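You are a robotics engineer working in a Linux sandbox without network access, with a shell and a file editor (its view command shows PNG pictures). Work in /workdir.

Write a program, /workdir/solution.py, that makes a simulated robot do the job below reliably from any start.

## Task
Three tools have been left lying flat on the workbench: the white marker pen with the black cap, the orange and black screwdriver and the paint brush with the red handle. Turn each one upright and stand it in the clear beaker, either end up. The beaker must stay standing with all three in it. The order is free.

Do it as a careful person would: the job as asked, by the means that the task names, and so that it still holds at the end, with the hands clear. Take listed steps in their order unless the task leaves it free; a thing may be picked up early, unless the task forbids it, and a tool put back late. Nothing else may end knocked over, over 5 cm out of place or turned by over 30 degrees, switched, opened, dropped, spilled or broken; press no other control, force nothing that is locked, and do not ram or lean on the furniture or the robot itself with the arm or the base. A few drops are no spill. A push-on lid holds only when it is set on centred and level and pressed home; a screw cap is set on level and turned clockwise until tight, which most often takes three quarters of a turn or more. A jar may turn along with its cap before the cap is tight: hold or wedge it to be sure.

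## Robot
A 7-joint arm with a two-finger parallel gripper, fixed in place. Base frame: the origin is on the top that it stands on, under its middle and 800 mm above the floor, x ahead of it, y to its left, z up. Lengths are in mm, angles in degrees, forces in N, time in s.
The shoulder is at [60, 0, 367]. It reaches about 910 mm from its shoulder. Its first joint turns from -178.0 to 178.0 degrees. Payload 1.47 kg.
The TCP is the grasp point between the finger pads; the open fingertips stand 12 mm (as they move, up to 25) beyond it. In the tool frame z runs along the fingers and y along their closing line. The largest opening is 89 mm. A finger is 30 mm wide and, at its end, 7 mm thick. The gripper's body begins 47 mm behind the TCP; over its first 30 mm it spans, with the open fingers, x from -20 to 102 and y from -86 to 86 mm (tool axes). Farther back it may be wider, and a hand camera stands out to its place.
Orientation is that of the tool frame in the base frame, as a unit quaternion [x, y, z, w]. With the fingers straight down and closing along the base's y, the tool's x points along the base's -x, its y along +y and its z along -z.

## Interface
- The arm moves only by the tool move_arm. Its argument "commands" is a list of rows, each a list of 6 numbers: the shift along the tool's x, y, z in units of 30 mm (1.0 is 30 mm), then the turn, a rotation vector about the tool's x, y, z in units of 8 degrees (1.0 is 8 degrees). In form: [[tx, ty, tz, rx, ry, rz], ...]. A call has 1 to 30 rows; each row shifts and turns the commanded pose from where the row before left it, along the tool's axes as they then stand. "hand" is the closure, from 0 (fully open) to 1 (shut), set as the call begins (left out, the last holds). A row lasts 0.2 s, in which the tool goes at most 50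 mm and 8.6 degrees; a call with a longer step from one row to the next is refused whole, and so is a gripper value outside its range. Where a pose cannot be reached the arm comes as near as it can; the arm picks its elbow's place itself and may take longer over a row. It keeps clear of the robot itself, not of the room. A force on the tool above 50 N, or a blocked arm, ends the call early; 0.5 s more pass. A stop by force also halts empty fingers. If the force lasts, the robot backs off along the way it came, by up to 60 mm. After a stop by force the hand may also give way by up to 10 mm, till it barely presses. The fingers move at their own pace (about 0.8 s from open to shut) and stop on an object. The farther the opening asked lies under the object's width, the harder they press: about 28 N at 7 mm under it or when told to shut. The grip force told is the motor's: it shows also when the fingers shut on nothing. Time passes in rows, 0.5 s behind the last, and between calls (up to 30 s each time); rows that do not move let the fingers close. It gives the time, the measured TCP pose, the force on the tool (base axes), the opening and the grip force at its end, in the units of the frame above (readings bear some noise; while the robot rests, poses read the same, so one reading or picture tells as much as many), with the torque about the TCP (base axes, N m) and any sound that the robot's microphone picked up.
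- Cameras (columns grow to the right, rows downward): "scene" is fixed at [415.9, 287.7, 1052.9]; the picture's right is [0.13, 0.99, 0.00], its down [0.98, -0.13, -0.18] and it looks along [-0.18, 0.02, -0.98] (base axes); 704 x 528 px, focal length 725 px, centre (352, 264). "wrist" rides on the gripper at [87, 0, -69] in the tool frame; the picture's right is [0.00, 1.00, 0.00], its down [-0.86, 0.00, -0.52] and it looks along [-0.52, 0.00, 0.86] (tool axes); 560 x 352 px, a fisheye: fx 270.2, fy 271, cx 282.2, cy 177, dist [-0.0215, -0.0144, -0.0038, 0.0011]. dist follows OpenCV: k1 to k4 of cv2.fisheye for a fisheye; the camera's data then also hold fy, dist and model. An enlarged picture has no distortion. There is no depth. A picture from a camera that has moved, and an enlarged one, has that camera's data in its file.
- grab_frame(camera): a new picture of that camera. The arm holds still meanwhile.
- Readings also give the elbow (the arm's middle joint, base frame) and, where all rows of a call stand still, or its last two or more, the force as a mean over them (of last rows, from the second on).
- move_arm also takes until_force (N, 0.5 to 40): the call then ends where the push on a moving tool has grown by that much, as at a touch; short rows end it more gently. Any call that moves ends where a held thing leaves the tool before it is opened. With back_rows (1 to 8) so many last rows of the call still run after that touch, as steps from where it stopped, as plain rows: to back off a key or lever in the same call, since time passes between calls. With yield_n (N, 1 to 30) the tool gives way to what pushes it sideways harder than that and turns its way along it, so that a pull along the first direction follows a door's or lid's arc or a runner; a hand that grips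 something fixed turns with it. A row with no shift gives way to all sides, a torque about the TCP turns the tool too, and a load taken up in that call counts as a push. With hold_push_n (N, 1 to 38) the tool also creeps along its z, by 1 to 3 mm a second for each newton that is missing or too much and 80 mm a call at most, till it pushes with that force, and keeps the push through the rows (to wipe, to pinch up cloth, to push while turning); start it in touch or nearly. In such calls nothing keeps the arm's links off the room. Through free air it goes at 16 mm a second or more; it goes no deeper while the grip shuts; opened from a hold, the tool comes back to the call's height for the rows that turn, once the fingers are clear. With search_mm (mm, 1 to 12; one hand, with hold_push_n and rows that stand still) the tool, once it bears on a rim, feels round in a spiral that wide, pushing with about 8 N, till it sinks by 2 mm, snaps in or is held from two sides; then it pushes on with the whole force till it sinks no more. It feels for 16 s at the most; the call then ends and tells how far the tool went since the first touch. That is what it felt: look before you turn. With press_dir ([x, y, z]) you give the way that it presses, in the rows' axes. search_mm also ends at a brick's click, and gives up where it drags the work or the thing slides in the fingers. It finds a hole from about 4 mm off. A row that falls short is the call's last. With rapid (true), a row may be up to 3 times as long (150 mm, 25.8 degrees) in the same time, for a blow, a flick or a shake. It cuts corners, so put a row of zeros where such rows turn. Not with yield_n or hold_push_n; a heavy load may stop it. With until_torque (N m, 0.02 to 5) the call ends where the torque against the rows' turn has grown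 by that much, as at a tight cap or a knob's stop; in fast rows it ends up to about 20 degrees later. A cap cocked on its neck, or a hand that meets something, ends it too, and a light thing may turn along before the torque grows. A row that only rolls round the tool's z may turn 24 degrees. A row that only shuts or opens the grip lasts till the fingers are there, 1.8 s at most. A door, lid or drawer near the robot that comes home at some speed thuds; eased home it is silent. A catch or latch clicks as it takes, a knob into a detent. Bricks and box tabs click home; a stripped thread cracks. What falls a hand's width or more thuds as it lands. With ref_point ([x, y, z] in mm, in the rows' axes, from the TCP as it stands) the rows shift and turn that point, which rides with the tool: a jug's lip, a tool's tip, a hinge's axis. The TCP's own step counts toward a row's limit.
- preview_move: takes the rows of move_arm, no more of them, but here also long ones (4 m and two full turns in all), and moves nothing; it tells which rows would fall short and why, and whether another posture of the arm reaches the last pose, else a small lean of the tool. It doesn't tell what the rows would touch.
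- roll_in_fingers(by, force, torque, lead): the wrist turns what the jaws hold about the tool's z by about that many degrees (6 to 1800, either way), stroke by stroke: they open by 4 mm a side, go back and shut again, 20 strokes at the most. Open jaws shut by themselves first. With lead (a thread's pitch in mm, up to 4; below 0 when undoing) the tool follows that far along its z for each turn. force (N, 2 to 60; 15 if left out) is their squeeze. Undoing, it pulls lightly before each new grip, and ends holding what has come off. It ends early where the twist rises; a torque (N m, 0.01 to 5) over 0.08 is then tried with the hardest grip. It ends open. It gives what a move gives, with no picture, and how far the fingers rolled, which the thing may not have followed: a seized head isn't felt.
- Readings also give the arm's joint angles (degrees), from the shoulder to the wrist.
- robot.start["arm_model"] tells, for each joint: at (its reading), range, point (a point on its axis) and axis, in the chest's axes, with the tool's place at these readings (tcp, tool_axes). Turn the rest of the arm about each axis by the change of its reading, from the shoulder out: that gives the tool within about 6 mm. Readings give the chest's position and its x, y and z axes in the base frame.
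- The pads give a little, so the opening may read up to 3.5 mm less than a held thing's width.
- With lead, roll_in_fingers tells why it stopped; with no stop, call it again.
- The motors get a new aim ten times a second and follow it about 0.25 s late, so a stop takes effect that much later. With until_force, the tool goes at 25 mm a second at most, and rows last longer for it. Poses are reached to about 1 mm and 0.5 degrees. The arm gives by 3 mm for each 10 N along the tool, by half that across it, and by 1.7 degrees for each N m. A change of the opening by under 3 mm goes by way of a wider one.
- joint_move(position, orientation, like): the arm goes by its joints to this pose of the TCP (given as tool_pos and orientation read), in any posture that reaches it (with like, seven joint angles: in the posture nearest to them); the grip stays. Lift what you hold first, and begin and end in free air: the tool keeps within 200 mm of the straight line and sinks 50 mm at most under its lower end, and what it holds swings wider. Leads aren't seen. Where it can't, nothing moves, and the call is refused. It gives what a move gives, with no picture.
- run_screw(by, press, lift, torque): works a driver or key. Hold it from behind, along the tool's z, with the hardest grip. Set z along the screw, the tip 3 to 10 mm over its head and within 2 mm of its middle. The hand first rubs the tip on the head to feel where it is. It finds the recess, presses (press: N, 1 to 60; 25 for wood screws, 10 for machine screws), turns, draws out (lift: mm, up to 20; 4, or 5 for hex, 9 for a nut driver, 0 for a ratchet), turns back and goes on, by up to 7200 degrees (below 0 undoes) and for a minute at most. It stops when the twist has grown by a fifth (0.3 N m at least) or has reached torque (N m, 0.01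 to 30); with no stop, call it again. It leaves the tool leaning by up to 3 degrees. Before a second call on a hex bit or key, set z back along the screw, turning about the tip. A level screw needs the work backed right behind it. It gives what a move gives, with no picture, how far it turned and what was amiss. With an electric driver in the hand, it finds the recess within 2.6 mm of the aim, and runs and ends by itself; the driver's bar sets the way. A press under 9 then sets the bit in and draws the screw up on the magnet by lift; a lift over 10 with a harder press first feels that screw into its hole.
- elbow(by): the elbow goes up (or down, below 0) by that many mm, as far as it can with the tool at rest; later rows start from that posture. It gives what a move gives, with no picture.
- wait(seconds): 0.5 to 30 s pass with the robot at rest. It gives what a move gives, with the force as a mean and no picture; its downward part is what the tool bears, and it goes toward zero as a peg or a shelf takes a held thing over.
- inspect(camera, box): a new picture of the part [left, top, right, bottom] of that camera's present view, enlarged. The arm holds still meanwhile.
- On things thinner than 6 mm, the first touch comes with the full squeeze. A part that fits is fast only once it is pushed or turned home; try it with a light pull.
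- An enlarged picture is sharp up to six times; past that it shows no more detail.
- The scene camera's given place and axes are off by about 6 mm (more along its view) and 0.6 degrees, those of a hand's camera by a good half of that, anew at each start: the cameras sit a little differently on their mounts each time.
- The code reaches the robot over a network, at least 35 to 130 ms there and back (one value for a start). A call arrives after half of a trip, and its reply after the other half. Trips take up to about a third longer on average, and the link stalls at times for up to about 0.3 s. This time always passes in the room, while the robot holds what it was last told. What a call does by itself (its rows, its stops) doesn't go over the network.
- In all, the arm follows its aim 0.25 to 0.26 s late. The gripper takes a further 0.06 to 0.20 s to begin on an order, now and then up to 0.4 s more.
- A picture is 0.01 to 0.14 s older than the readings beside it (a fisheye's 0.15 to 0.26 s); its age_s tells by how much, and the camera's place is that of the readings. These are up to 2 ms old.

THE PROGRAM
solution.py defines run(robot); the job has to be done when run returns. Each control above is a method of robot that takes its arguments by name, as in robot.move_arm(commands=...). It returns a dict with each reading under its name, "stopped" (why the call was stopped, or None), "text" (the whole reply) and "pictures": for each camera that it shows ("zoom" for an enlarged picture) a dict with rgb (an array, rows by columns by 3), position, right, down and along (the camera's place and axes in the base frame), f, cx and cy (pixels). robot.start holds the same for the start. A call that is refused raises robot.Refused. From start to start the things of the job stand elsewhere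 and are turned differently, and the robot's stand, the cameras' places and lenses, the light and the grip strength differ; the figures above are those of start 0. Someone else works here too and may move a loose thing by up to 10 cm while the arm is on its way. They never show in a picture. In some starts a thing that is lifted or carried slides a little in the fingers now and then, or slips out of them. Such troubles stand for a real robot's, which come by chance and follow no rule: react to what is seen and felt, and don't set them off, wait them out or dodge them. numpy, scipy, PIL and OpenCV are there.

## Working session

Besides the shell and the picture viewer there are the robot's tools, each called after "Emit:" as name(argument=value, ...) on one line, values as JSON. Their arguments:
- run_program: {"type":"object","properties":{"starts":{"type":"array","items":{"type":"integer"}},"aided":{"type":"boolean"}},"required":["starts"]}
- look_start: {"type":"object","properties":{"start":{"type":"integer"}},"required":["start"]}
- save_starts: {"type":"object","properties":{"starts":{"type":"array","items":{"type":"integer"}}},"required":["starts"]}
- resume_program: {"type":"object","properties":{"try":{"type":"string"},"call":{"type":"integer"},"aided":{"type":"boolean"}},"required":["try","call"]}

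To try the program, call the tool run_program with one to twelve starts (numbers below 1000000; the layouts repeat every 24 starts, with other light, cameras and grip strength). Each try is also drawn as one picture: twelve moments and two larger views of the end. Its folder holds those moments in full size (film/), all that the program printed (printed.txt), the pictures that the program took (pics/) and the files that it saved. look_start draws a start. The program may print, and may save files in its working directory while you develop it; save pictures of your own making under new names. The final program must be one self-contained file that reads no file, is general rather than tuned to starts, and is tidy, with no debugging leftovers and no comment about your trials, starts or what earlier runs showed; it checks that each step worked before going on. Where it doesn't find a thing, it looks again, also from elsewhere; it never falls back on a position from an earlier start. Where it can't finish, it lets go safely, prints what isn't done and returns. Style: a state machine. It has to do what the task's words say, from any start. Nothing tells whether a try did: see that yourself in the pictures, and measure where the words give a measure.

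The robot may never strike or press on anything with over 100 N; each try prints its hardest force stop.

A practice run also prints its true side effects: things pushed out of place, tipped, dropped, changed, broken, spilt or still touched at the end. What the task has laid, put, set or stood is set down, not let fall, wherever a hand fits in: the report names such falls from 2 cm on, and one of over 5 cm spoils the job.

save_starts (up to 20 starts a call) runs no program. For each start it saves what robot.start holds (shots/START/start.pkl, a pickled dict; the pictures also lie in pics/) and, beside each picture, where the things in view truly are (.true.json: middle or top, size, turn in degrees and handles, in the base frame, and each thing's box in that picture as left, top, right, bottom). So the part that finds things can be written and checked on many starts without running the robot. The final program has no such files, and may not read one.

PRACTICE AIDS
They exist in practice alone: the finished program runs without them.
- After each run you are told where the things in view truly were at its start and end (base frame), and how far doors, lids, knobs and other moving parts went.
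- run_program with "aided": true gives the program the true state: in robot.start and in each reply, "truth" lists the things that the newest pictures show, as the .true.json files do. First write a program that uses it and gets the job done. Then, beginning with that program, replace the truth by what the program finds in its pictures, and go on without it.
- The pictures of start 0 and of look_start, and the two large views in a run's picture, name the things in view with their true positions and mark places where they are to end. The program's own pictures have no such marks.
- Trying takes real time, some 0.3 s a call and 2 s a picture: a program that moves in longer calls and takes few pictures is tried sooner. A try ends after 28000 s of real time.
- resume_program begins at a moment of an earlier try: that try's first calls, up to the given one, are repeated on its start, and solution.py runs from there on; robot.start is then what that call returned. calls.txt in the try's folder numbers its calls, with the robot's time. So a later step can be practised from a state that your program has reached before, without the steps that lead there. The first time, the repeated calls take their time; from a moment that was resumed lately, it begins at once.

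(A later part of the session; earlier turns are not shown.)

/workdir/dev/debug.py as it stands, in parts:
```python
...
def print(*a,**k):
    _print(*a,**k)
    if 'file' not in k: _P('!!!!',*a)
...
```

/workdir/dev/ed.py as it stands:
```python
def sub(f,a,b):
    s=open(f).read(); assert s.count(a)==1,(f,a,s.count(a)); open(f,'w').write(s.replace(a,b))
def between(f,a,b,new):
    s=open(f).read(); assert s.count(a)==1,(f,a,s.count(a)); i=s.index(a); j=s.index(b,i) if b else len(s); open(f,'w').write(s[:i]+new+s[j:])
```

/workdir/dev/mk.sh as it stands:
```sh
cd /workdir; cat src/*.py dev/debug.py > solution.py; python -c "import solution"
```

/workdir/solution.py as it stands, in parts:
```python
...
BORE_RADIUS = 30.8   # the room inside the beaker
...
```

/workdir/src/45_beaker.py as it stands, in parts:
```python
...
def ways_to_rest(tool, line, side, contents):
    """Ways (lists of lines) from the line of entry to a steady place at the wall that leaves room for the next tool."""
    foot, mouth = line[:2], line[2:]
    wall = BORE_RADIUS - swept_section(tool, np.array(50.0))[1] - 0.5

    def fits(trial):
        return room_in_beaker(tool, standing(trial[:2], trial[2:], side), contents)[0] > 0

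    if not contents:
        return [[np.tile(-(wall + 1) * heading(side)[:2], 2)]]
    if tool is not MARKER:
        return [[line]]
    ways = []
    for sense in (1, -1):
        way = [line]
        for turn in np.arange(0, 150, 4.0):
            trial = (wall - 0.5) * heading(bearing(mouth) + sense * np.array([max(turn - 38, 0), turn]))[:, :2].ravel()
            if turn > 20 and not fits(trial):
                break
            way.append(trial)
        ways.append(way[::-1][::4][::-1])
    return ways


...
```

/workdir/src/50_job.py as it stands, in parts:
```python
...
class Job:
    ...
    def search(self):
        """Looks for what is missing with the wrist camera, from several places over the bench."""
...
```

```bash
cd /workdir && for s in 1416 1417 1421 1422; do echo "--- $s"; grep "==\|!!!!\|stop\|None\|SKEW\|skew\|sound" runs/018_start$s/trace.txt | grep -v "== choose\|== check\|== survey\|== aim\|== insert\|== release" | cut -c1-170 | head -64; done
```

```text
--- 1416
    3 #2 == calibrate  
      FORCED SKEW Grasp(at=57.0, lean=25, roll=-7, flipped=True, skew=35)
   34 #17 == approach screwdriver ((57.0, 25, -7, True, 35), 'RELAY')
   46 #25 == grip screwdriver 
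      closed skew Grasp(at=57.0, lean=25, roll=-7, flipped=True, skew=35) True width 32.6 expected 32.4672268907563
      [stop] #31 move_arm stopped in row 4: the held thing left the tool; the commanded pose is now the measured one F [-0.2, 0.1, -0.1] z 116.4 w 0.0
!!!! The screwdriver has slipped out of the fingers.
   53 #31 == after_drop screwdriver 
   54 #32 == after_block screwdriver 
   61 #36 == approach screwdriver ((132.0, 42, -8, False, 0), '')
   75 #44 == grip screwdriver 
   81 #50 == carry screwdriver 
      [stop] #51 move_arm stopped in row 21: the held thing left the tool; the commanded pose is now the measured one F [0.2, -0.1, 0.1] z 256.1 w 0.3
      [sound] ['heard: thud']
!!!! The screwdriver has slipped out of the fingers.
   86 #51 == after_drop screwdriver 
   88 #52 == draw_back screwdriver 
   95 #58 == approach screwdriver ((57.0, 12, 7, True, 0), 'RELAY')
  110 #65 == grip screwdriver 
  116 #69 == lay_down screwdriver 
  123 #73 == let_go screwdriver 
  132 #78 == approach screwdriver ((132.0, 42, 8, False, 0), '')
  144 #86 == grip screwdriver 
!!!! The screwdriver has slipped out of the fingers.
  150 #92 == after_drop screwdriver 
  151 #93 == after_block screwdriver 
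  157 #97 == approach screwdriver ((132.0, 42, 8, False, 0), '')
  170 #105 == grip screwdriver 
      [stop] #111 move_arm stopped in row 4: the held thing left the tool; the commanded pose is now the measured one F [0.1, -0.4, 0.0] z 112.4 w 0.1
!!!! The screwdriver has slipped out of the fingers.
  177 #111 == after_drop screwdriver 
  178 #112 == after_block screwdriver 
  183 #116 == approach screwdriver ((132.0, 42, 8, False, 0), '')
  198 #124 == grip screwdriver 
  204 #130 == carry screwdriver 
      [stop] #144 move_arm stopped in row 14: the force on the tool changed by as much  F [0.8, 0.1, 0.3] z 140.6 w 6.4
  231 #144 == draw_back screwdriver 
      FORCED SKEW Grasp(at=72.0, lean=0, roll=0, flipped=True, skew=35)
  249 #156 == approach marker pen ((72.0, 0, 0, True, 35), 'RELAY')
  261 #163 == grip marker pen 
      closed skew Grasp(at=72.0, lean=0, roll=0, flipped=True, skew=35) True width 16.8 expected 15.943891402714932
  268 #169 == lay_down marker pen 
  283 #174 == let_go marker pen 
  301 #185 == approach marker pen ((118.0, 42, 0, False, 0), '')
  312 #192 == grip marker pen 
  319 #200 == carry marker pen 
      [stop] #215 move_arm stopped in row 9: the force on the tool changed by as much a F [-0.6, -0.2, 0.7] z 131.7 w 17.0
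  349 #215 == draw_back marker pen 
      beaker None q 0.22/6 last 0.22 
      FORCED SKEW Grasp(at=79.0, lean=0, roll=0, flipped=False, skew=35)
  366 #226 == approach paint brush ((79.0, 0, 0, False, 35), 'RELAY')
  381 #234 == grip paint brush 
      closed skew Grasp(at=79.0, lean=0, roll=0, flipped=False, skew=35) True width 26.7 expected 25.48888888888889
  389 #240 == lay_down paint brush 
  397 #244 == let_go paint brush 
      beaker None q 0.22/6 last 0.22 
  416 #255 == approach paint brush ((147.0, 42, 0, False, 0), '')
  428 #262 == grip paint brush 
  436 #270 == carry paint brush 
      [stop] #284 move_arm stopped in row 10: the force on the tool changed by as much  F [0.0, -1.3, 0.0] z 155.1 w 50.9
  462 #284 == draw_back paint brush 
      beaker None q 0.21/6 last 0.09 
  478 #295 == finish paint brush 
  483 #296 == report paint brush 
--- 1417
    3 #2 == calibrate  
      FORCED SKEW Grasp(at=57.0, lean=25, roll=7, flipped=True, skew=-35)
   32 #16 == approach screwdriver ((57.0, 25, 7, True, -35), 'RELAY')
   44 #23 == grip screwdriver 
      closed skew Grasp(at=57.0, lean=25, roll=7, flipped=True, skew=-35) False width 38.0 expected 32.4672268907563
   49 #27 == let_go screwdriver 
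   58 #33 == approach screwdriver ((132.0, 42, 0, False, 0), '')
   70 #40 == grip screwdriver 
   78 #48 == carry screwdriver 
      [stop] #64 move_arm stopped in row 13: the force on the tool changed by as much  F [-0.1, -0.1, 0.6] z 141.2 w 6.1
  109 #64 == draw_back screwdriver 
      FORCED SKEW Grasp(at=72.0, lean=0, roll=0, flipped=True, skew=-35)
  126 #76 == approach marker pen ((72.0, 0, 0, True, -35), 'RELAY')
  137 #83 == grip marker pen 
      closed skew Grasp(at=72.0, lean=0, roll=0, flipped=True, skew=-35) True width 16.8 expected 15.943891402714932
  143 #88 == lay_down marker pen 
  151 #92 == let_go marker pen 
  169 #103 == approach marker pen ((118.0, 42, 0, False, 0), '')
  183 #110 == grip marker pen 
  190 #118 == carry marker pen 
      [stop] #133 move_arm stopped in row 11: the force on the tool changed by as much  F [0.2, 0.7, 1.3] z 134.1 w 17.0
  222 #133 == draw_back marker pen 
      FORCED SKEW Grasp(at=79.0, lean=25, roll=0, flipped=False, skew=-35)
  239 #144 == approach paint brush ((79.0, 25, 0, False, -35), 'RELAY')
      lying paint brush None q 0.44/3 last 0.17 
  250 #151 == grip paint brush 
      closed skew Grasp(at=79.0, lean=25, roll=0, flipped=False, skew=-35) True width 23.3 expected 25.48888888888889
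  255 #154 == lay_down paint brush 
      [stop] #158 move_arm stopped in row 5: the force on the tool changed by as much a F [-0.1, 0.0, -0.2] z 34.2 w 22.7
  263 #158 == let_go paint brush 
  280 #169 == approach paint brush ((147.0, 42, 0, False, 0), '')
  296 #177 == grip paint brush 
  304 #185 == carry paint brush 
      [stop] #200 move_arm stopped in row 14: the force on the tool changed by as much  F [-0.3, -0.4, 0.3] z 157.8 w 50.9
  334 #200 == draw_back paint brush 
  350 #211 == finish paint brush 
  356 #213 == report paint brush 
--- 1421
    3 #2 == calibrate  
      FORCED SKEW Grasp(at=124.0, lean=-25, roll=-7, flipped=False, skew=-35)
   30 #16 == approach screwdriver ((124.0, -25, -7, False, -35), 'RELAY')
      [stop] #21 move_arm stopped in row 13: the force on the tool changed by as much  F [-0.8, -0.3, 1.0] z 53.4 w 46.2
      FORCED SKEW Grasp(at=87.0, lean=-25, roll=-7, flipped=False, skew=-35)
   44 #24 == approach screwdriver ((87.0, -25, -7, False, -35), 'DRAG')
   57 #31 == grip screwdriver 
      closed skew Grasp(at=87.0, lean=-25, roll=-7, flipped=False, skew=-35) True width 25.9 expected 27.6
   61 #35 == drag screwdriver 
   69 #37 == let_go screwdriver 
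   76 #42 == approach screwdriver ((132.0, 42, 0, False, 0), '')
   88 #50 == grip screwdriver 
   95 #58 == carry screwdriver 
      [stop] #73 move_arm stopped in row 15: the force on the tool changed by as much  F [0.3, 0.5, -0.2] z 140.1 w 5.9
  124 #73 == draw_back screwdriver 
      FORCED SKEW Grasp(at=72.0, lean=0, roll=0, flipped=True, skew=-35)
  141 #84 == approach marker pen ((72.0, 0, 0, True, -35), 'RELAY')
  152 #91 == grip marker pen 
      closed skew Grasp(at=72.0, lean=0, roll=0, flipped=True, skew=-35) True width 17.0 expected 15.943891402714932
  158 #97 == lay_down marker pen 
      [stop] #101 move_arm stopped in row 5: the force on the tool changed by as much a F [-0.3, -0.5, 1.0] z 26.9 w 16.5
  165 #101 == let_go marker pen 
  183 #113 == approach marker pen ((118.0, 42, 0, False, 0), '')
  196 #121 == grip marker pen 
  202 #129 == carry marker pen 
      [stop] #144 move_arm stopped in row 10: the force on the tool changed by as much  F [0.0, -0.2, -0.3] z 134.9 w 16.8
  232 #144 == draw_back marker pen 
      FORCED SKEW Grasp(at=79.0, lean=12, roll=0, flipped=False, skew=-35)
  250 #156 == approach paint brush ((79.0, 12, 0, False, -35), 'RELAY')
  260 #163 == grip paint brush 
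      closed skew Grasp(at=79.0, lean=12, roll=0, flipped=False, skew=-35) True width 26.6 expected 25.48888888888889
  267 #169 == lay_down paint brush 
      [stop] #173 move_arm stopped in row 5: the force on the tool changed by as much a F [0.4, 0.3, -0.5] z 28.8 w 26.6
  274 #173 == let_go paint brush 
  291 #184 == approach paint brush ((147.0, 42, 0, False, 0), '')
  304 #192 == grip paint brush 
  310 #198 == carry paint brush 
  338 #213 == draw_back paint brush 
      beaker None q 0.31/6 last 0.28 
  357 #224 == finish paint brush 
  362 #226 == report paint brush 
--- 1422
    4 #2 == calibrate  
      FORCED SKEW Grasp(at=57.0, lean=12, roll=14, flipped=True, skew=25)
   32 #16 == approach screwdriver ((57.0, 12, 14, True, 25), 'RELAY')
   45 #23 == grip screwdriver 
      closed skew Grasp(at=57.0, lean=12, roll=14, flipped=True, skew=25) True width 36.0 expected 32.4672268907563
      [stop] #29 move_arm stopped in row 4: the held thing left the tool; the commanded pose is now the measured one F [-0.1, 0.1, -0.6] z 117.4 w 0.0
!!!! The screwdriver has slipped out of the fingers.
   52 #29 == after_drop screwdriver 
   54 #30 == after_block screwdriver 
   60 #34 == approach screwdriver ((57.0, 12, 7, True, 0), 'RELAY')
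   76 #41 == grip screwdriver 
   83 #47 == lay_down screwdriver 
      [stop] #51 move_arm stopped in row 4: the force on the tool changed by as much a F [0.4, 0.7, 0.5] z 32.2 w 32.7
   93 #51 == let_go screwdriver 
  101 #57 == approach screwdriver ((132.0, 42, 4, False, 0), '')
  115 #64 == grip screwdriver 
  122 #72 == carry screwdriver 
      [stop] #73 move_arm stopped in row 11: the held thing left the tool; the commanded pose is now the measured one F [1.8, -0.3, 0.6] z 147.4 w 0.0
!!!! The screwdriver has slipped out of the fingers.
  126 #73 == after_drop screwdriver 
  127 #74 == after_block screwdriver 
  134 #78 == approach screwdriver ((132.0, 42, 4, False, 0), '')
  149 #85 == grip screwdriver 
  155 #91 == carry screwdriver 
      [stop] #106 move_arm stopped in row 14: the force on the tool changed by as much  F [0.8, -0.4, 0.6] z 139.1 w 5.7
  183 #106 == draw_back screwdriver 
      FORCED SKEW Grasp(at=72.0, lean=25, roll=0, flipped=True, skew=25)
  205 #118 == approach marker pen ((72.0, 25, 0, True, 25), 'RELAY')
  219 #126 == grip marker pen 
      closed skew Grasp(at=72.0, lean=25, roll=0, flipped=True, skew=25) True width 16.7 expected 15.943891402714932
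  224 #130 == lay_down marker pen 
!!!! The marker pen has slipped out of the fingers.
  228 #132 == after_drop marker pen 
  229 #133 == after_block marker pen 
  250 #144 == approach marker pen ((118.0, 42, 0, False, 0), '')
  261 #151 == grip marker pen 
!!!! The marker pen has slipped out of the fingers.
  266 #156 == after_drop marker pen 
  268 #157 == after_block marker pen 
  288 #167 == approach marker pen ((118.0, 42, 0, False, 0), '')
  300 #175 == grip marker pen 
  308 #183 == carry marker pen 
      [stop] #196 move_arm stopped in row 12: the force on the tool changed by as much  F [-0.4, -0.3, 1.0] z 134.4 w 16.7
  336 #196 == draw_back marker pen 
      FORCED SKEW Grasp(at=79.0, lean=12, roll=0, flipped=False, skew=25)
  357 #208 == approach paint brush ((79.0, 12, 0, False, 25), 'RELAY')
  367 #215 == grip paint brush 
      closed skew Grasp(at=79.0, lean=12, roll=0, flipped=False, skew=25) True width 24.5 expected 25.48888888888889
  374 #221 == lay_down paint brush 
      [stop] #225 move_arm stopped in row 5: the force on the tool changed by as much a F [0.2, 0.9, 0.6] z 32.6 w 24.5
  380 #225 == let_go paint brush 
  398 #236 == approach paint brush ((147.0, 42, 0, False, 0), '')
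  412 #244 == grip paint brush 
  418 #250 == carry paint brush 
      [stop] #265 move_arm stopped in row 10: the force on the tool changed by as much  F [-0.1, 0.3, 0.5] z 163.3 w 50.9
  447 #265 == draw_back paint brush 
      beaker None q 0.25/6 last 0.25 
  470 #277 == finish paint brush 
  476 #279 == report paint brush 
```

```bash
cd /workdir && cat > dev/slips.py <<'E'
import glob,re,sys
from collections import defaultdict
tab=defaultdict(lambda:[0,0,0,0])
for r in sorted(glob.glob('/workdir/runs/01[1-9]_*')+glob.glob('/workdir/runs/02*')):
    k=int(r.split('start')[1])
    if 1200<=k<1400: continue
    try: T=open(r+'/trace.txt').read().split('\n')
    except: continue
    ev=[];g=None
    for l in T:
        m=re.search(r'== approach ([a-z ]+) \(\(([^)]*)\)',l)
        if m: g=(m.group(1),m.group(2))
        m=re.search(r'== (\w+)',l)
        if m:
            st=m.group(1)
            if st=='grip': ev.append([g,None])
            if st!='after_drop': last=st
        if 'slipped' in l: ev[-1][1]=last
    n=sum(e[1] is not None for e in ev)
    if n: print(r.split('/')[-1],[(e[0][0][:4],e[0][1].replace(' ',''),e[1]) for e in ev])
    for (t,gr),s in ev:
        a=gr.split(', '); key=(t,a[0],abs(int(a[2]))); tab[key][0]+=1; tab[key][1]+=s is not None
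for k in sorted(tab): print(k,tab[k][:2])
E
python dev/slips.py
```

```text
011_start10 [('scre', '132.0,36,-8,False', 'grip'), ('scre', '132.0,36,-8,False', None), ('mark', '72.0,12,0,True', None), ('mark', '118.0,42,0,False', 'grip'), ('mark', '118.0,42,0,False', None), ('pain', '147.0,42,0,False', None)]
011_start6 [('scre', '132.0,36,8,False', None), ('mark', '72.0,12,0,True', None), ('mark', '118.0,42,0,False', 'grip'), ('mark', '72.0,25,7,False', None), ('mark', '118.0,42,0,False', None), ('pain', '147.0,0,0,False', None), ('pain', '147.0,42,0,False', None)]
012_start26 [('scre', '132.0,42,-8,False', None), ('mark', '118.0,42,0,False', None), ('pain', '147.0,12,0,True', None), ('pain', '147.0,0,0,False', 'lay_down'), ('pain', '147.0,42,0,False', None)]
013_start50 [('scre', '132.0,42,-8,False', None), ('mark', '118.0,42,0,False', 'grip'), ('mark', '118.0,42,0,False', None), ('pain', '147.0,12,0,True', None), ('pain', '147.0,42,0,False', None)]
013_start52 [('scre', '132.0,36,8,False', None), ('mark', '118.0,42,0,False', None), ('pain', '147.0,42,0,False', 'grip'), ('pain', '147.0,42,0,False', 'grip'), ('pain', '147.0,42,0,False', None)]
013_start53 [('scre', '87.0,0,-15,False', 'grip'), ('scre', '124.0,25,15,False', None), ('scre', '132.0,42,0,False', None), ('mark', '118.0,42,0,False', None), ('pain', '79.0,0,7,False', None), ('pain', '147.0,42,0,False', None)]
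013_start58 [('scre', '132.0,36,-8,False', 'grip'), ('scre', '132.0,36,-8,False', None), ('mark', '72.0,12,0,True', None), ('mark', '118.0,42,0,False', None), ('pain', '147.0,42,0,False', 'grip'), ('pain', '147.0,42,0,False', None)]
013_start59 [('scre', '132.0,36,-8,False', 'grip'), ('scre', '132.0,36,-8,False', None), ('mark', '72.0,0,0,True', None), ('mark', '118.0,42,0,False', 'grip'), ('mark', '118.0,42,0,False', None), ('pain', '147.0,42,0,False', None)]
015_start74 [('scre', '132.0,42,-8,False', None), ('mark', '118.0,42,0,False', None), ('pain', '147.0,12,0,True', 'grip'), ('pain', '147.0,12,0,True', None), ('pain', '147.0,42,0,False', None)]
015_start75 [('scre', '132.0,42,-4,False', None), ('mark', '72.0,0,0,False', None), ('mark', '118.0,42,0,False', 'grip'), ('mark', '118.0,42,4,False', None), ('pain', '147.0,42,0,False', None)]
015_start76 [('scre', '132.0,36,8,False', 'grip'), ('scre', '132.0,36,8,False', None), ('mark', '118.0,42,0,False', 'grip'), ('mark', '118.0,42,0,False', None), ('pain', '147.0,42,0,False', None)]
015_start80 [('scre', '57.0,38,-15,True', None), ('scre', '132.0,42,-8,False', 'grip'), ('scre', '132.0,42,-4,False', None), ('mark', '118.0,42,0,False', None), ('pain', '147.0,42,0,False', None)]
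015_start81 [('scre', '57.0,-12,-7,False', None), ('scre', '132.0,42,4,False', 'grip'), ('scre', '132.0,42,4,False', None), ('mark', '72.0,12,0,True', None), ('mark', '118.0,42,4,False', 'grip'), ('mark', '118.0,42,4,False', None), ('pain', '147.0,12,0,False', None), ('pain', '147.0,42,0,False', None)]
016_start75 [('scre', '132.0,42,-4,False', None), ('mark', '72.0,12,0,False', None), ('mark', '118.0,42,0,False', 'grip'), ('mark', '118.0,42,0,False', None), ('pain', '147.0,42,0,False', None)]
018_start1416 [('scre', '57.0,25,-7,True,35', 'grip'), ('scre', '132.0,42,-8,False,0', 'carry'), ('scre', '57.0,12,7,True,0', None), ('scre', '132.0,42,8,False,0', 'grip'), ('scre', '132.0,42,8,False,0', 'grip'), ('scre', '132.0,42,8,False,0', None), ('mark', '72.0,0,0,True,35', None), ('mark', '118.0,42,0,False,0', None), ('pain', '79.0,0,0,False,35', None), ('pain', '147.0,42,0,False,0', None)]
018_start1422 [('scre', '57.0,12,14,True,25', 'grip'), ('scre', '57.0,12,7,True,0', None), ('scre', '132.0,42,4,False,0', 'carry'), ('scre', '132.0,42,4,False,0', None), ('mark', '72.0,25,0,True,25', 'lay_down'), ('mark', '118.0,42,0,False,0', 'grip'), ('mark', '118.0,42,0,False,0', None), ('pain', '79.0,12,0,False,25', None), ('pain', '147.0,42,0,False,0', None)]
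('marker pen', '118.0', 0) [53, 8]
('marker pen', '118.0', 4) [7, 1]
('marker pen', '72.0', 0) [25, 1]
('marker pen', '72.0', 7) [3, 0]
('paint brush', '147.0', 0) [68, 5]
('paint brush', '79.0', 0) [8, 0]
('paint brush', '79.0', 7) [4, 0]
('screwdriver', '124.0', 7) [3, 0]
('screwdriver', '124.0', 15) [1, 0]
('screwdriver', '132.0', 0) [8, 0]
('screwdriver', '132.0', 4) [22, 2]
('screwdriver', '132.0', 8) [32, 8]
('screwdriver', '57.0', 0) [2, 0]
('screwdriver', '57.0', 7) [11, 1]
('screwdriver', '57.0', 14) [1, 1]
('screwdriver', '57.0', 15) [10, 0]
('screwdriver', '87.0', 7) [1, 0]
('screwdriver', '87.0', 15) [2, 1]
```

```bash
cd /workdir && cp -r src /tmp/src_018 && cat src/*.py > solution.py && python - <<'E'
import ast,re,collections
src=open('solution.py').read(); t=ast.parse(src)
names=collections.Counter(re.findall(r'[A-Za-z_]\w*',src))
defs=set()
for n in ast.walk(t):
    if isinstance(n,(ast.FunctionDef,ast.ClassDef)): defs.add(n.name)
    if isinstance(n,ast.Name) and isinstance(n.ctx,ast.Store): defs.add(n.id)
    if isinstance(n,ast.Attribute) and isinstance(n.ctx,ast.Store): defs.add(n.attr)
    if isinstance(n,ast.alias): defs.add((n.asname or n.name).split('.')[0])
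print('used once:',sorted(d for d in defs if names[d]==1))
for f in ast.walk(t):
    if isinstance(f,ast.FunctionDef):
        st={n.id for n in ast.walk(f) if isinstance(n,ast.Name) and isinstance(n.ctx,ast.Store)}|{a.arg for a in f.args.args}
        ld={n.id for n in ast.walk(f) if isinstance(n,ast.Name) and isinstance(n.ctx,ast.Load)}
        u=st-ld-{'_','self'}
        if u: print(f.name,u)
print('long:',[i+1 for i,l in enumerate(src.split('\n')) if len(l)>120])
print([l for l in src.split('\n') if re.search(r'truth|open\(|pickle|trial|debug|TODO',l)])
E
wc solution.py; python -c "import solution"; grep -n -B3 -A1 '^# ------' solution.py | head -60
```

```text
used once: []
ways_to_rest {'foot'}
long: []
['    def fits(trial):', '        return room_in_beaker(tool, standing(trial[:2], trial[2:], side), contents)[0] > 0', '            trial = (wall - 0.5) * heading(bearing(mouth) + sense * np.array([max(turn - 38, 0), turn]))[:, :2].ravel()', '            if turn > 20 and not fits(trial):', '            way.append(trial)']
 1723 10571 87563 solution.py
51-PLATE_HALF = np.array([140, 175, 12.5])
52-
53-
54:# ---------------------------------------------------------------- geometry
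55-
--
143-    return np.interp(distance, rings[:, 0], rings[:, 2 if thickness else 1])
144-
145-
146:# ---------------------------------------------------------------- pictures
147-
--
618-    return centre + np.outer(heights, UP), np.full(len(heights), RIM_RADIUS + 4)
619-
620-
621:# ---------------------------------------------------------------- the arm
622-
--
906-        self.follow([self.pose], opening=opening)
907-
908-
909:# ---------------------------------------------------------------- plans
910-
--
1103-    return camera_at(beaker + 205 * heading(side) + 280 * UP, side + 180, -15)
1104-
1105-
1106:# ---------------------------------------------------------------- room in the beaker
1107-
--
1215-    side = sides[np.argmax(scores)]
1216-    return (side, hand_for(line, side, beaker, held)) if np.isfinite(scores.max()) else None
1217-
1218:# ---------------------------------------------------------------- the job
1219-
```

```bash
cd /workdir && python - <<'E'
exec(open('dev/ed.py').read())
import re
p='src/45_beaker.py'; s=open(p).read()
s=s.replace("    foot, mouth = line[:2], line[2:]\n    wall = BORE_RADIUS - swept_section","    mouth = line[2:]\n    wall = BORE_RADIUS - swept_section")
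s=s.replace("trial","next_line") if False else s
a=s.index("    def fits(trial):"); b=s.index("    return ways")
s=s[:a]+s[a:b].replace("trial","place")+s[b:]
s=s.rstrip('\n')+'\n\n\n'
open(p,'w').write(s)
E
cat src/*.py > solution.py; awk 'length>120{print FNR}' solution.py; python -c "import solution"; sed -n '/^def ways_to_rest/,/^Insertion/p' solution.py; grep -n -B4 "^# ---.*the job" solution.py; python - <<'E'
import re
s=open('/workdir/solution.py').read()
print([s[:m.start()].count('\n')+1 for m in re.finditer(r'[^\n]\n\n?(class |def )',s)], [s[:m.start()].count('\n')+1 for m in re.finditer(r'\n\n\n\n',s)])
E
md5sum solution.py; cp solution.py /tmp/solution_v1.py
```

```text
def ways_to_rest(tool, line, side, contents):
    """Ways (lists of lines) from the line of entry to a steady place at the wall that leaves room for the next tool."""
    mouth = line[2:]
    wall = BORE_RADIUS - swept_section(tool, np.array(50.0))[1] - 0.5

    def fits(place):
        return room_in_beaker(tool, standing(place[:2], place[2:], side), contents)[0] > 0

    if not contents:
        return [[np.tile(-(wall + 1) * heading(side)[:2], 2)]]
    if tool is not MARKER:
        return [[line]]
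    ways = []
    for sense in (1, -1):
        way = [line]
        for turn in np.arange(0, 150, 4.0):
            place = (wall - 0.5) * heading(bearing(mouth) + sense * np.array([max(turn - 38, 0), turn]))[:, :2].ravel()
            if turn > 20 and not fits(place):
                break
            way.append(place)
        ways.append(way[::-1][::4][::-1])
    return ways


Insertion = namedtuple("Insertion", "side line way room")
1215-    side = sides[np.argmax(scores)]
1216-    return (side, hand_for(line, side, beaker, held)) if np.isfinite(scores.max()) else None
1217-
1218-
1219:# ---------------------------------------------------------------- the job
[54, 1106, 1219] []
687653d1fc6417fadad2c397a82a6cf6  solution.py
```

Emit:
run_program(starts=[12,13,14,15,16,17])

```text
start 12: the program ran to its end; ended at 292 s after 173 calls; force stops 0; side effects: none; picture: runs/019_start12/film.png
truly, at the start (base frame, mm): marker pen middle [459.0, 376.0, 8.0], turned -135.0 degrees; lab beaker middle [304.0, 146.0, 48.0], turned 26.0 degrees; cross screwdriver middle [212.0, 267.0, 15.0], turned 69.0 degrees; grease brush middle [554.0, 538.0, 8.0], turned -175.0 degrees; housing lid middle [495.0, 212.0, 56.0], turned -132.0 degrees; mounting clip middle [361.0, 99.0, 10.0], turned -115.0 degrees; housing lid middle [576.0, 138.0, 56.0], turned -140.0 degrees; mounting clip middle [445.0, 92.0, 10.0], turned 175.0 degrees; mounting clip middle [421.0, 18.0, 10.0], turned -60.0 degrees; spacer middle [343.0, 11.0, 8.0], turned -95.0 degrees; module housing middle [498.0, 216.0, 26.0], turned -132.0 degrees; spacer middle [258.0, -25.0, 8.0], turned -135.0 degrees; module housing middle [580.0, 142.0, 26.0], turned -140.0 degrees; spacer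 tray middle [523.0, -42.0, 7.0], turned -131.0 degrees
truly, at the end (base frame, mm): marker pen middle [296.0, 127.0, 79.0], turned 152.0 degrees; lab beaker middle [303.0, 146.0, 48.0], turned 26.0 degrees; cross screwdriver middle [294.0, 149.0, 105.0], turned -3.0 degrees; grease brush middle [320.0, 153.0, 114.0], turned -163.0 degrees; housing lid middle [495.0, 212.0, 56.0], turned -132.0 degrees; clip jaw middle [432.0, 93.0, 13.0], turned to -0.0 degrees (shut 0.0, open 20.0); housing lid middle [576.0, 138.0, 56.0], turned -140.0 degrees; clip jaw middle [355.0, 87.0, 13.0], turned to -0.0 degrees (shut 0.0, open 20.0); mounting clip middle [445.0, 92.0, 10.0], turned 175.0 degrees; mounting clip middle [361.0, 99.0, 10.0], turned -115.0 degrees; clip jaw middle [428.0, 6.0, 13.0], turned to -0.0 degrees (shut 0.0, open 20.0); mounting clip middle [421.0, 18.0, 10.0], turned -60.0 degrees; spacer middle [343.0, 11.0, 8.0], turned -95.0 degrees; module housing middle [498.0, 216.0, 26.0], turned -132.0 degrees; module housing middle [580.0, 142.0, 26.0], turned -140.0 degrees; spacer tray middle [523.0, -42.0, 7.0], turned -131.0 degrees
truly, parts that move: clip jaw turns from 0 (shut) to 20 (open) degrees: -0 at the start, -0 to -0 on the way, -0 at the end; clip jaw turns from 0 (shut) to 20 (open) degrees: -0 at the start, -0 to -0 on the way, -0 at the end; clip jaw turns from 0 (shut) to 20 (open) degrees: -0 at the start, -0 to -0 on the way, -0 at the end; clip jaw turns from 0 (shut) to 20 (open) degrees: -0 at the start, -0 to -0 on the way, -0 at the end; parts scale tare button slides from 0 (shut) to 2 (open) mm: -0 at the start, -0 to -0 on the way, -0 at the end

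start 13: the program ran to its end; ended at 337 s after 199 calls; force stops 0; side effects: none; picture: runs/019_start13/film.png
truly, at the start (base frame, mm): marker pen middle [459.0, 376.0, 8.0], turned -135.0 degrees; lab beaker middle [209.0, 341.0, 48.0], turned 148.0 degrees; cross screwdriver middle [297.0, 297.0, 15.0], turned -139.0 degrees; grease brush middle [551.0, 542.0, 8.0], turned 41.0 degrees
truly, at the end (base frame, mm): marker pen middle [200.0, 363.0, 79.0], turned -137.0 degrees; lab beaker middle [209.0, 342.0, 48.0], turned 148.0 degrees; cross screwdriver middle [197.0, 342.0, 105.0], turned 21.0 degrees; grease brush middle [221.0, 335.0, 114.0], turned 158.0 degrees; marker cap middle [211.0, 362.0, 27.0], turned -137.0 degrees
truly, parts that move: clip jaw turns from 0 (shut) to 20 (open) degrees: -0 at the start, -0 to -0 on the way, -0 at the end; clip jaw turns from 0 (shut) to 20 (open) degrees: -0 at the start, -0 to -0 on the way, -0 at the end; clip jaw turns from 0 (shut) to 20 (open) degrees: -0 at the start, -0 to -0 on the way, -0 at the end; clip jaw turns from 0 (shut) to 20 (open) degrees: -0 at the start, -0 to -0 on the way, -0 at the end; parts scale tare button slides from 0 (shut) to 2 (open) mm: -0 at the start, -0 to -0 on the way, -0 at the end

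start 14: the program ran to its end; ended at 297 s after 161 calls; force stops 0; side effects: none; picture: runs/019_start14/film.png
truly, at the start (base frame, mm): marker pen middle [459.0, 375.0, 8.0], turned -135.0 degrees; lab beaker middle [542.0, 413.0, 48.0], turned -139.0 degrees; cross screwdriver middle [261.0, 301.0, 15.0], turned 45.0 degrees; grease brush middle [503.0, 547.0, 8.0], turned -152.0 degrees
truly, at the end (base frame, mm): marker pen middle [529.0, 394.0, 79.0], turned -23.0 degrees; lab beaker middle [542.0, 414.0, 48.0], turned -139.0 degrees; cross screwdriver middle [549.0, 403.0, 106.0], turned 136.0 degrees; grease brush middle [527.0, 403.0, 109.0], turned -122.0 degrees; clip jaw middle [432.0, 93.0, 13.0], turned to -0.0 degrees (shut 0.0, open 20.0); housing lid middle [495.0, 212.0, 56.0], turned -132.0 degrees; clip jaw middle [428.0, 6.0, 13.0], turned to -0.0 degrees (shut 0.0, open 20.0); housing lid middle [576.0, 138.0, 56.0], turned -140.0 degrees; clip jaw middle [355.0, 86.0, 13.0], turned to -0.0 degrees (shut 0.0, open 20.0); mounting clip middle [421.0, 18.0, 10.0], turned -60.0 degrees; mounting clip middle [445.0, 92.0, 10.0], turned 175.0 degrees; mounting clip middle [361.0, 99.0, 10.0], turned -115.0 degrees; spacer middle [343.0, 11.0, 8.0], turned -95.0 degrees; spacer tray middle [523.0, -42.0, 7.0], turned -131.0 degrees; spacer middle [541.0, -58.0, 13.0], turned -15.0 degrees; module housing middle [499.0, 216.0, 26.0], turned -132.0 degrees
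truly, parts that move: parts scale tare button slides from 0 (shut) to 2 (open) mm: -0 at the start, -0 to -0 on the way, -0 at the end; clip jaw turns from 0 (shut) to 20 (open) degrees: -0 at the start, -0 to -0 on the way, -0 at the end; clip jaw turns from 0 (shut) to 20 (open) degrees: -0 at the start, -0 to -0 on the way, -0 at the end; clip jaw turns from 0 (shut) to 20 (open) degrees: -0 at the start, -0 to -0 on the way, -0 at the end; clip jaw turns from 0 (shut) to 20 (open) degrees: -0 at the start, -0 to -0 on the way, -0 at the end

start 15: the program ran to its end; ended at 325 s after 197 calls; force stops 0; side effects: none; picture: runs/019_start15/film.png
truly, at the start (base frame, mm): marker pen middle [459.0, 376.0, 8.0], turned -135.0 degrees; lab beaker middle [288.0, 419.0, 48.0], turned -122.0 degrees; cross screwdriver middle [223.0, 243.0, 15.0], turned -35.0 degrees; grease brush middle [537.0, 516.0, 8.0], turned -82.0 degrees; housing lid middle [495.0, 212.0, 56.0], turned -132.0 degrees; clip jaw middle [432.0, 93.0, 13.0], turned to -0.0 degrees (shut 0.0, open 20.0); clip jaw middle [355.0, 87.0, 13.0], turned to -0.0 degrees (shut 0.0, open 20.0); mounting clip middle [361.0, 99.0, 10.0], turned -115.0 degrees; housing lid middle [576.0, 138.0, 56.0], turned -140.0 degrees; module housing middle [498.0, 216.0, 26.0], turned -132.0 degrees; mounting clip middle [445.0, 92.0, 10.0], turned 175.0 degrees; mounting clip middle [421.0, 18.0, 10.0], turned -60.0 degrees; clip jaw middle [428.0, 6.0, 13.0], turned to -0.0 degrees (shut 0.0, open 20.0); spacer middle [343.0, 11.0, 8.0], turned -95.0 degrees; module housing middle [580.0, 142.0, 26.0], turned -140.0 degrees; marker cap middle [497.0, 339.0, 8.0], turned -135.0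 degrees
truly, at the end (base frame, mm): marker pen middle [292.0, 439.0, 79.0], turned -168.0 degrees; lab beaker middle [288.0, 419.0, 48.0], turned -121.0 degrees; cross screwdriver middle [277.0, 423.0, 105.0], turned -26.0 degrees; grease brush middle [295.0, 404.0, 114.0], turned 117.0 degrees; housing lid middle [495.0, 212.0, 56.0], turned -132.0 degrees; clip jaw middle [432.0, 93.0, 13.0], turned to -0.0 degrees (shut 0.0, open 20.0); housing lid middle [576.0, 138.0, 56.0], turned -140.0 degrees; clip jaw middle [355.0, 87.0, 13.0], turned to -0.0 degrees (shut 0.0, open 20.0); mounting clip middle [361.0, 99.0, 10.0], turned -115.0 degrees; mounting clip middle [445.0, 92.0, 10.0], turned 175.0 degrees; clip jaw middle [428.0, 6.0, 13.0], turned to -0.0 degrees (shut 0.0, open 20.0); mounting clip middle [421.0, 18.0, 10.0], turned -60.0 degrees; module housing middle [498.0, 216.0, 26.0], turned -132.0 degrees; spacer middle [343.0, 11.0, 8.0], turned -95.0 degrees; module housing middle [580.0, 142.0, 26.0], turned -140.0 degrees; spacer tray middle [523.0, -42.0, 7.0], turned -131.0 degrees
truly, parts that move: clip jaw turns from 0 (shut) to 20 (open) degrees: -0 at the start, -0 to -0 on the way, -0 at the end; clip jaw turns from 0 (shut) to 20 (open) degrees: -0 at the start, -0 to -0 on the way, -0 at the end; clip jaw turns from 0 (shut) to 20 (open) degrees: -0 at the start, -0 to -0 on the way, -0 at the end; parts scale tare button slides from 0 (shut) to 2 (open) mm: -0 at the start, -0 to -0 on the way, -0 at the end; clip jaw turns from 0 (shut) to 20 (open) degrees: -0 at the start, -0 to -0 on the way, -0 at the end
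The paint brush has slipped out of the fingers.

start 16: the program ran to its end; ended at 629 s after 383 calls; force stops 0; side effects: none; picture: runs/019_start16/film.png
truly, at the start (base frame, mm): marker pen middle [459.0, 376.0, 8.0], turned -135.0 degrees; lab beaker middle [327.0, 433.0, 48.0], turned 79.0 degrees; cross screwdriver middle [196.0, 211.0, 15.0], turned 69.0 degrees; grease brush middle [478.0, 533.0, 8.0], turned 168.0 degrees
truly, at the end (base frame, mm): marker pen middle [306.0, 440.0, 79.0], turned 176.0 degrees; lab beaker middle [327.0, 433.0, 48.0], turned 79.0 degrees; cross screwdriver middle [135.0, 220.0, 12.0], turned 62.0 degrees; grease brush middle [325.0, 416.0, 107.0], turned -110.0 degrees; housing lid middle [495.0, 212.0, 56.0], turned -132.0 degrees; clip jaw middle [432.0, 93.0, 13.0], turned to -0.0 degrees (shut 0.0, open 20.0); housing lid middle [576.0, 138.0, 56.0], turned -140.0 degrees; clip jaw middle [355.0, 87.0, 13.0], turned to -0.0 degrees (shut 0.0, open 20.0); mounting clip middle [361.0, 99.0, 10.0], turned -115.0 degrees; mounting clip middle [445.0, 92.0, 10.0], turned 175.0 degrees; clip jaw middle [428.0, 6.0, 13.0], turned to -0.0 degrees (shut 0.0, open 20.0); mounting clip middle [421.0, 18.0, 10.0], turned -60.0 degrees; module housing middle [498.0, 216.0, 26.0], turned -132.0 degrees; spacer middle [343.0, 11.0, 8.0], turned -95.0 degrees; module housing middle [580.0, 142.0, 26.0], turned -140.0 degrees; spacer tray middle [523.0, -42.0, 7.0], turned -131.0 degrees
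truly, parts that move: parts scale tare button slides from 0 (shut) to 2 (open) mm: -0 at the start, -0 to -0 on the way, -0 at the end; clip jaw turns from 0 (shut) to 20 (open) degrees: -0 at the start, -0 to -0 on the way, -0 at the end; clip jaw turns from 0 (shut) to 20 (open) degrees: -0 at the start, -0 to -0 on the way, -0 at the end; clip jaw turns from 0 (shut) to 20 (open) degrees: -0 at the start, -0 to -0 on the way, -0 at the end; clip jaw turns from 0 (shut) to 20 (open) degrees: -0 at the start, -0 to -0 on the way, -0 at the end
The paint brush has slipped out of the fingers.
The step 'withdraw' has failed: the arm fell short
Not done: the screwdriver is not in the beaker; it was not found.

start 17: the program ran to its end; ended at 505 s after 300 calls; force stops 0; side effects: none; picture: runs/019_start17/film.png
truly, at the start (base frame, mm): marker pen middle [459.0, 376.0, 8.0], turned -135.0 degrees; lab beaker middle [342.0, 435.0, 48.0], turned 7.0 degrees; cross screwdriver middle [214.0, 267.0, 15.0], turned 58.0 degrees; grease brush middle [548.0, 540.0, 8.0], turned -1.0 degrees; housing lid middle [495.0, 212.0, 56.0], turned -132.0 degrees; mounting clip middle [361.0, 99.0, 10.0], turned -115.0 degrees; clip jaw middle [355.0, 87.0, 13.0], turned to -0.0 degrees (shut 0.0, open 20.0); module housing middle [498.0, 216.0, 26.0], turned -132.0 degrees; marker cap middle [497.0, 339.0, 8.0], turned -135.0 degrees; clip jaw middle [432.0, 93.0, 13.0], turned to -0.0 degrees (shut 0.0, open 20.0); mounting clip middle [445.0, 92.0, 10.0], turned 175.0 degrees
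truly, at the end (base frame, mm): marker pen middle [348.0, 458.0, 79.0], turned -153.0 degrees; lab beaker middle [340.0, 437.0, 48.0], turned 7.0 degrees; cross screwdriver middle [334.0, 445.0, 105.0], turned 8.0 degrees; grease brush middle [351.0, 423.0, 114.0], turned 123.0 degrees; marker cap middle [357.0, 451.0, 27.0], turned -153.0 degrees
truly, parts that move: clip jaw turns from 0 (shut) to 20 (open) degrees: -0 at the start, -0 to -0 on the way, -0 at the end; clip jaw turns from 0 (shut) to 20 (open) degrees: -0 at the start, -0 to -0 on the way, -0 at the end; parts scale tare button slides from 0 (shut) to 2 (open) mm: -0 at the start, -0 to -0 on the way, -0 at the end; clip jaw turns from 0 (shut) to 20 (open) degrees: -0 at the start, -0 to -0 on the way, -0 at the end; clip jaw turns from 0 (shut) to 20 (open) degrees: -0 at the start, -0 to -0 on the way, -0 at the end
The marker pen has slipped out of the fingers.
The paint brush has slipped out of the fingers.
```

View /workdir/runs/019_start16/film.png

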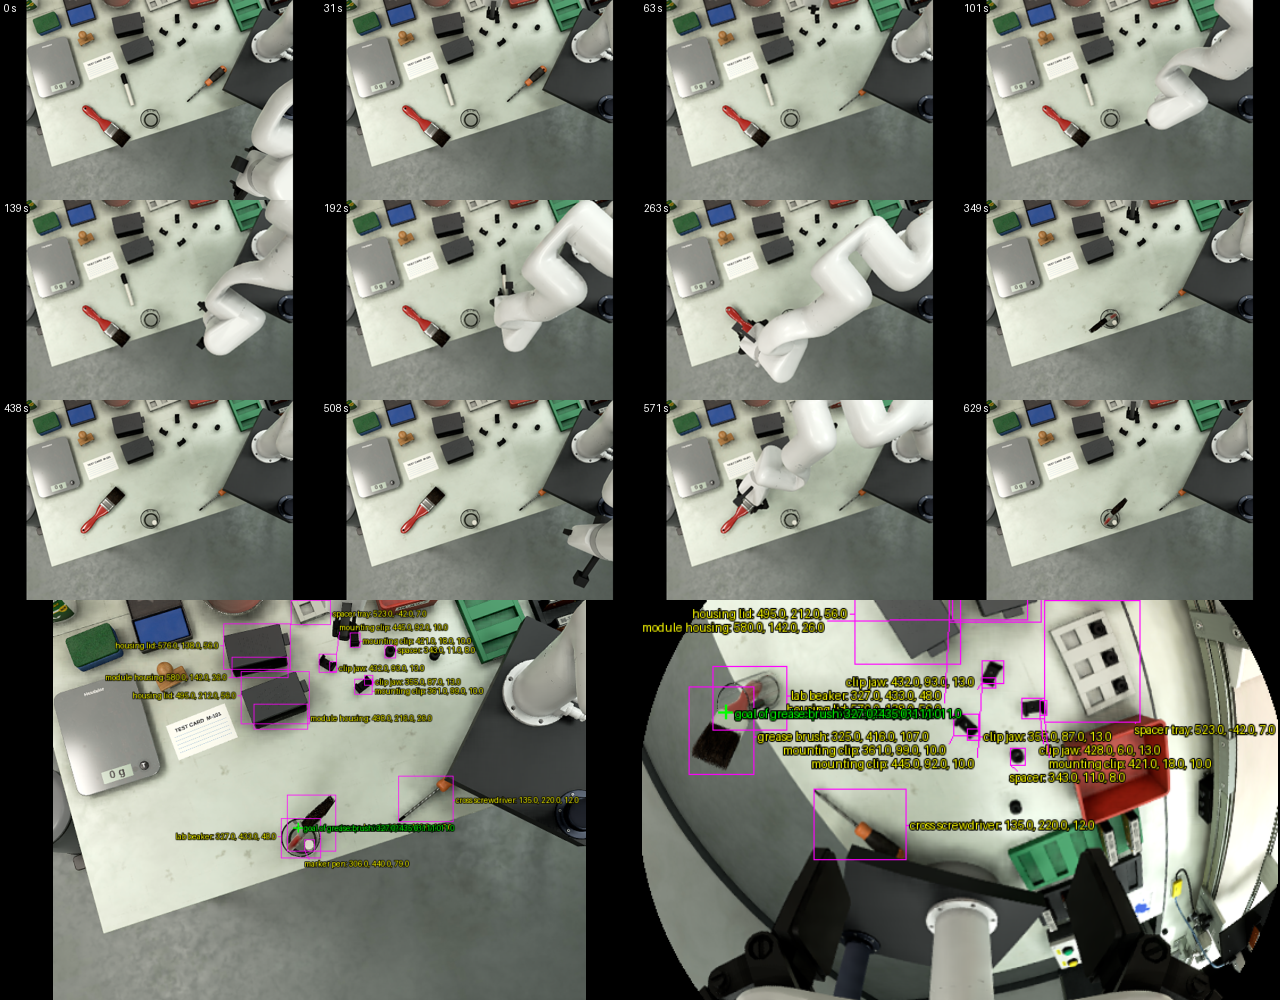

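```bash
cd /workdir && ls runs/019_start16/pics | head -150 | tr '\n' ' '; cat dev/common.py dev/t_pics.py; sh dev/mk.sh
```

```text
000_scene.json 000_scene.png 000_wrist.json 000_wrist.png 002_scene.json 002_scene.png 006_zoom.json 006_zoom.png 010_zoom.json 010_zoom.png 015_zoom.json 015_zoom.png 018_scene.json 018_scene.png 020_scene.json 020_scene.png 024_zoom.json 024_zoom.png 029_zoom.json 029_zoom.png 033_scene.json 033_scene.png 036_zoom.json 036_zoom.png 039_scene.json 039_scene.png 043_scene.json 043_scene.png 047_zoom.json 047_zoom.png 050_zoom.json 050_zoom.png 054_zoom.json 054_zoom.png 058_zoom.json 058_zoom.png 062_zoom.json 062_zoom.png 065_zoom.json 065_zoom.png 069_zoom.json 069_zoom.png 071_scene.json 071_scene.png 075_scene.json 075_scene.png 078_zoom.json 078_zoom.png 082_zoom.json 082_zoom.png 085_zoom.json 085_zoom.png 089_zoom.json 089_zoom.png 092_zoom.json 092_zoom.png 096_zoom.json 096_zoom.png 099_zoom.json 099_zoom.png 103_zoom.json 103_zoom.png 106_zoom.json 106_zoom.png 111_zoom.json 111_zoom.png 129_scene.json 129_scene.png 133_zoom.json 133_zoom.png 138_zoom.json 138_zoom.png 146_zoom.json 146_zoom.png 150_zoom.json 150_zoom.png 153_zoom.json 153_zoom.png 160_zoom.json 160_zoom.png 168_scene.json 168_scene.png 171_zoom.json 171_zoom.png 175_zoom.json 175_zoom.png 180_zoom.json 180_zoom.png 184_zoom.json 184_zoom.png 196_scene.json 196_scene.png 199_zoom.json 199_zoom.png 202_zoom.json 202_zoom.png 206_zoom.json 206_zoom.png 210_zoom.json 210_zoom.png 219_zoom.json 219_zoom.png 222_zoom.json 222_zoom.png 225_zoom.json 225_zoom.png 233_zoom.json 233_zoom.png 240_scene.json 240_scene.png 243_zoom.json 243_zoom.png 246_zoom.json 246_zoom.png 248_scene.json 248_scene.png 251_scene.json 251_scene.png 254_zoom.json 254_zoom.png 257_zoom.json 257_zoom.png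 260_zoom.json 260_zoom.png 263_zoom.json 263_zoom.png 267_zoom.json 267_zoom.png 270_zoom.json 270_zoom.png 273_zoom.json 273_zoom.png 276_zoom.json 276_zoom.png 284_zoom.json 284_zoom.png 298_scene.json 298_scene.png 302_zoom.json 302_zoom.png 305_zoom.json 305_zoom.png 308_zoom.json 308_zoom.png 310_scene.json 310_scene.png 313_scene.json 313_scene.png 316_zoom.json 316_zoom.png import sys,glob,pickle,json,time,os
for f in sorted(glob.glob('/workdir/src/*.py')): exec(compile(open(f).read(),f,'exec'))
np.set_printoptions(linewidth=200,suppress=True,precision=2)
TN={'screwdriver':'cross screwdriver','marker pen':'marker pen','paint brush':'grease brush'}
def true_lying(tool,T):
    t=[a for a in T if a['name']==TN[tool.name]]
    if not t: return None
    t=t[0]; c=np.array(t['centre'],float)
    if tool is MARKER: return lying(tool,c+7.7*heading(t['yaw']+90.),t['yaw']-90.)
    return lying(tool,c,float(t['yaw']))
def draw_tool(im,view,tool,pose,col=(0,255,0)):
    P,N,C=outline(tool,pose,view.camera.p)
    for q in view.project(pose.p+P@pose.R.T):
        if np.abs(q).max()<3000: cv2.circle(im,(int(round(q[0]*8)),int(round(q[1]*8))),8,col,-1,cv2.LINE_AA,3)
def draw_pts(im,view,P,col=(0,255,0)):
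    for q in view.project(P):
        if np.abs(q).max()<3000: cv2.circle(im,(int(round(q[0]*8)),int(round(q[1]*8))),8,col,-1,cv2.LINE_AA,3)
def bgr(view): return np.ascontiguousarray(view.picture['rgb'][:,:,::-1])
def load_pic(f):
    d=json.load(open(f[:-4]+'.json')); d['rgb']=cv2.imread(f)[:,:,::-1]
    return d
def sheet(ims,n,out,sc=1):
    ims=[cv2.resize(i,None,fx=sc,fy=sc,interpolation=cv2.INTER_AREA) for i in ims]
    H=max(i.shape[0] for i in ims);W=max(i.shape[1] for i in ims)
    o=np.zeros((H*((len(ims)+n-1)//n),W*n,3),np.uint8)
    for k,i in enumerate(ims): o[k//n*H:k//n*H+i.shape[0],k%n*W:k%n*W+i.shape[1]]=i
    cv2.imwrite(out,o)
TOOL={t.name:t for t in TOOLS}
def load_log(run,kind=None):
    out=[]; idx={}
    for j in sorted(glob.glob(f'{run}/pics/*.json')):
        c=json.load(open(j))
        if 'position' in c and '/000_' not in j: idx.setdefault((tuple(c['position']),c.get('age_s'),c['f']),j[:-5]+'.png')
    for e in pickle.load(open(f'{run}/log.pkl','rb')):
        if kind and e['kind']!=kind: continue
        vs=[]
        for d in e['views']:
            c=d['picture']; f=idx.get((tuple(float(x) for x in c['position']),c.get('age_s'),c['f']))
            if f is None: f=[x for k,x in idx.items() if np.allclose(k[0],c['position'],atol=.06) and k[1]==c.get('age_s')][0]
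            p=dict(d['picture']); p['rgb']=cv2.imread(f)[:,:,::-1]; v=View(p); v.camera=Pose(*d['camera']); v.blockers=d.get('blockers',[]); v.file=f; vs.append(v)
        e['views']=vs; e['run']=run; out.append(e)
    return out
def true_of(view,name): return next((a for a in view.picture.get('truth') or [] if a['name']==name),None)
def label(im,t): cv2.putText(im,t,(3,14),cv2.FONT_HERSHEY_SIMPLEX,.45,(0,255,255),1,cv2.LINE_AA); return im
# usage: t_pics.py run:kind:i,j,k ...   draws logged fits
exec(open('/workdir/dev/common.py').read())
ims=[]
for a in sys.argv[1:]:
    run,kind,idx=a.split(':'); L=[e for e in load_log('runs/'+run,kind) if e['views'][0].rgb.shape[1]!=704]
    for i in idx.split(','):
        e=L[int(i)]
        for v in e['views']:
            im=bgr(v)
            if 'tool' in e:
                T=TOOL[e['tool']]; off=e.get('beaker',0)
                if e['prior']: draw_tool(im,v,T,shifted(Pose(*e['prior']),off),(255,200,0))
                if e['result']: draw_tool(im,v,T,shifted(Pose(*e['result']),off))
            ims.append(label(im,v.file[5:16]+v.file[-13:-9]))
print(ims[0].shape); sheet(ims,4,'dev/t.png',480/ims[0].shape[0])
```

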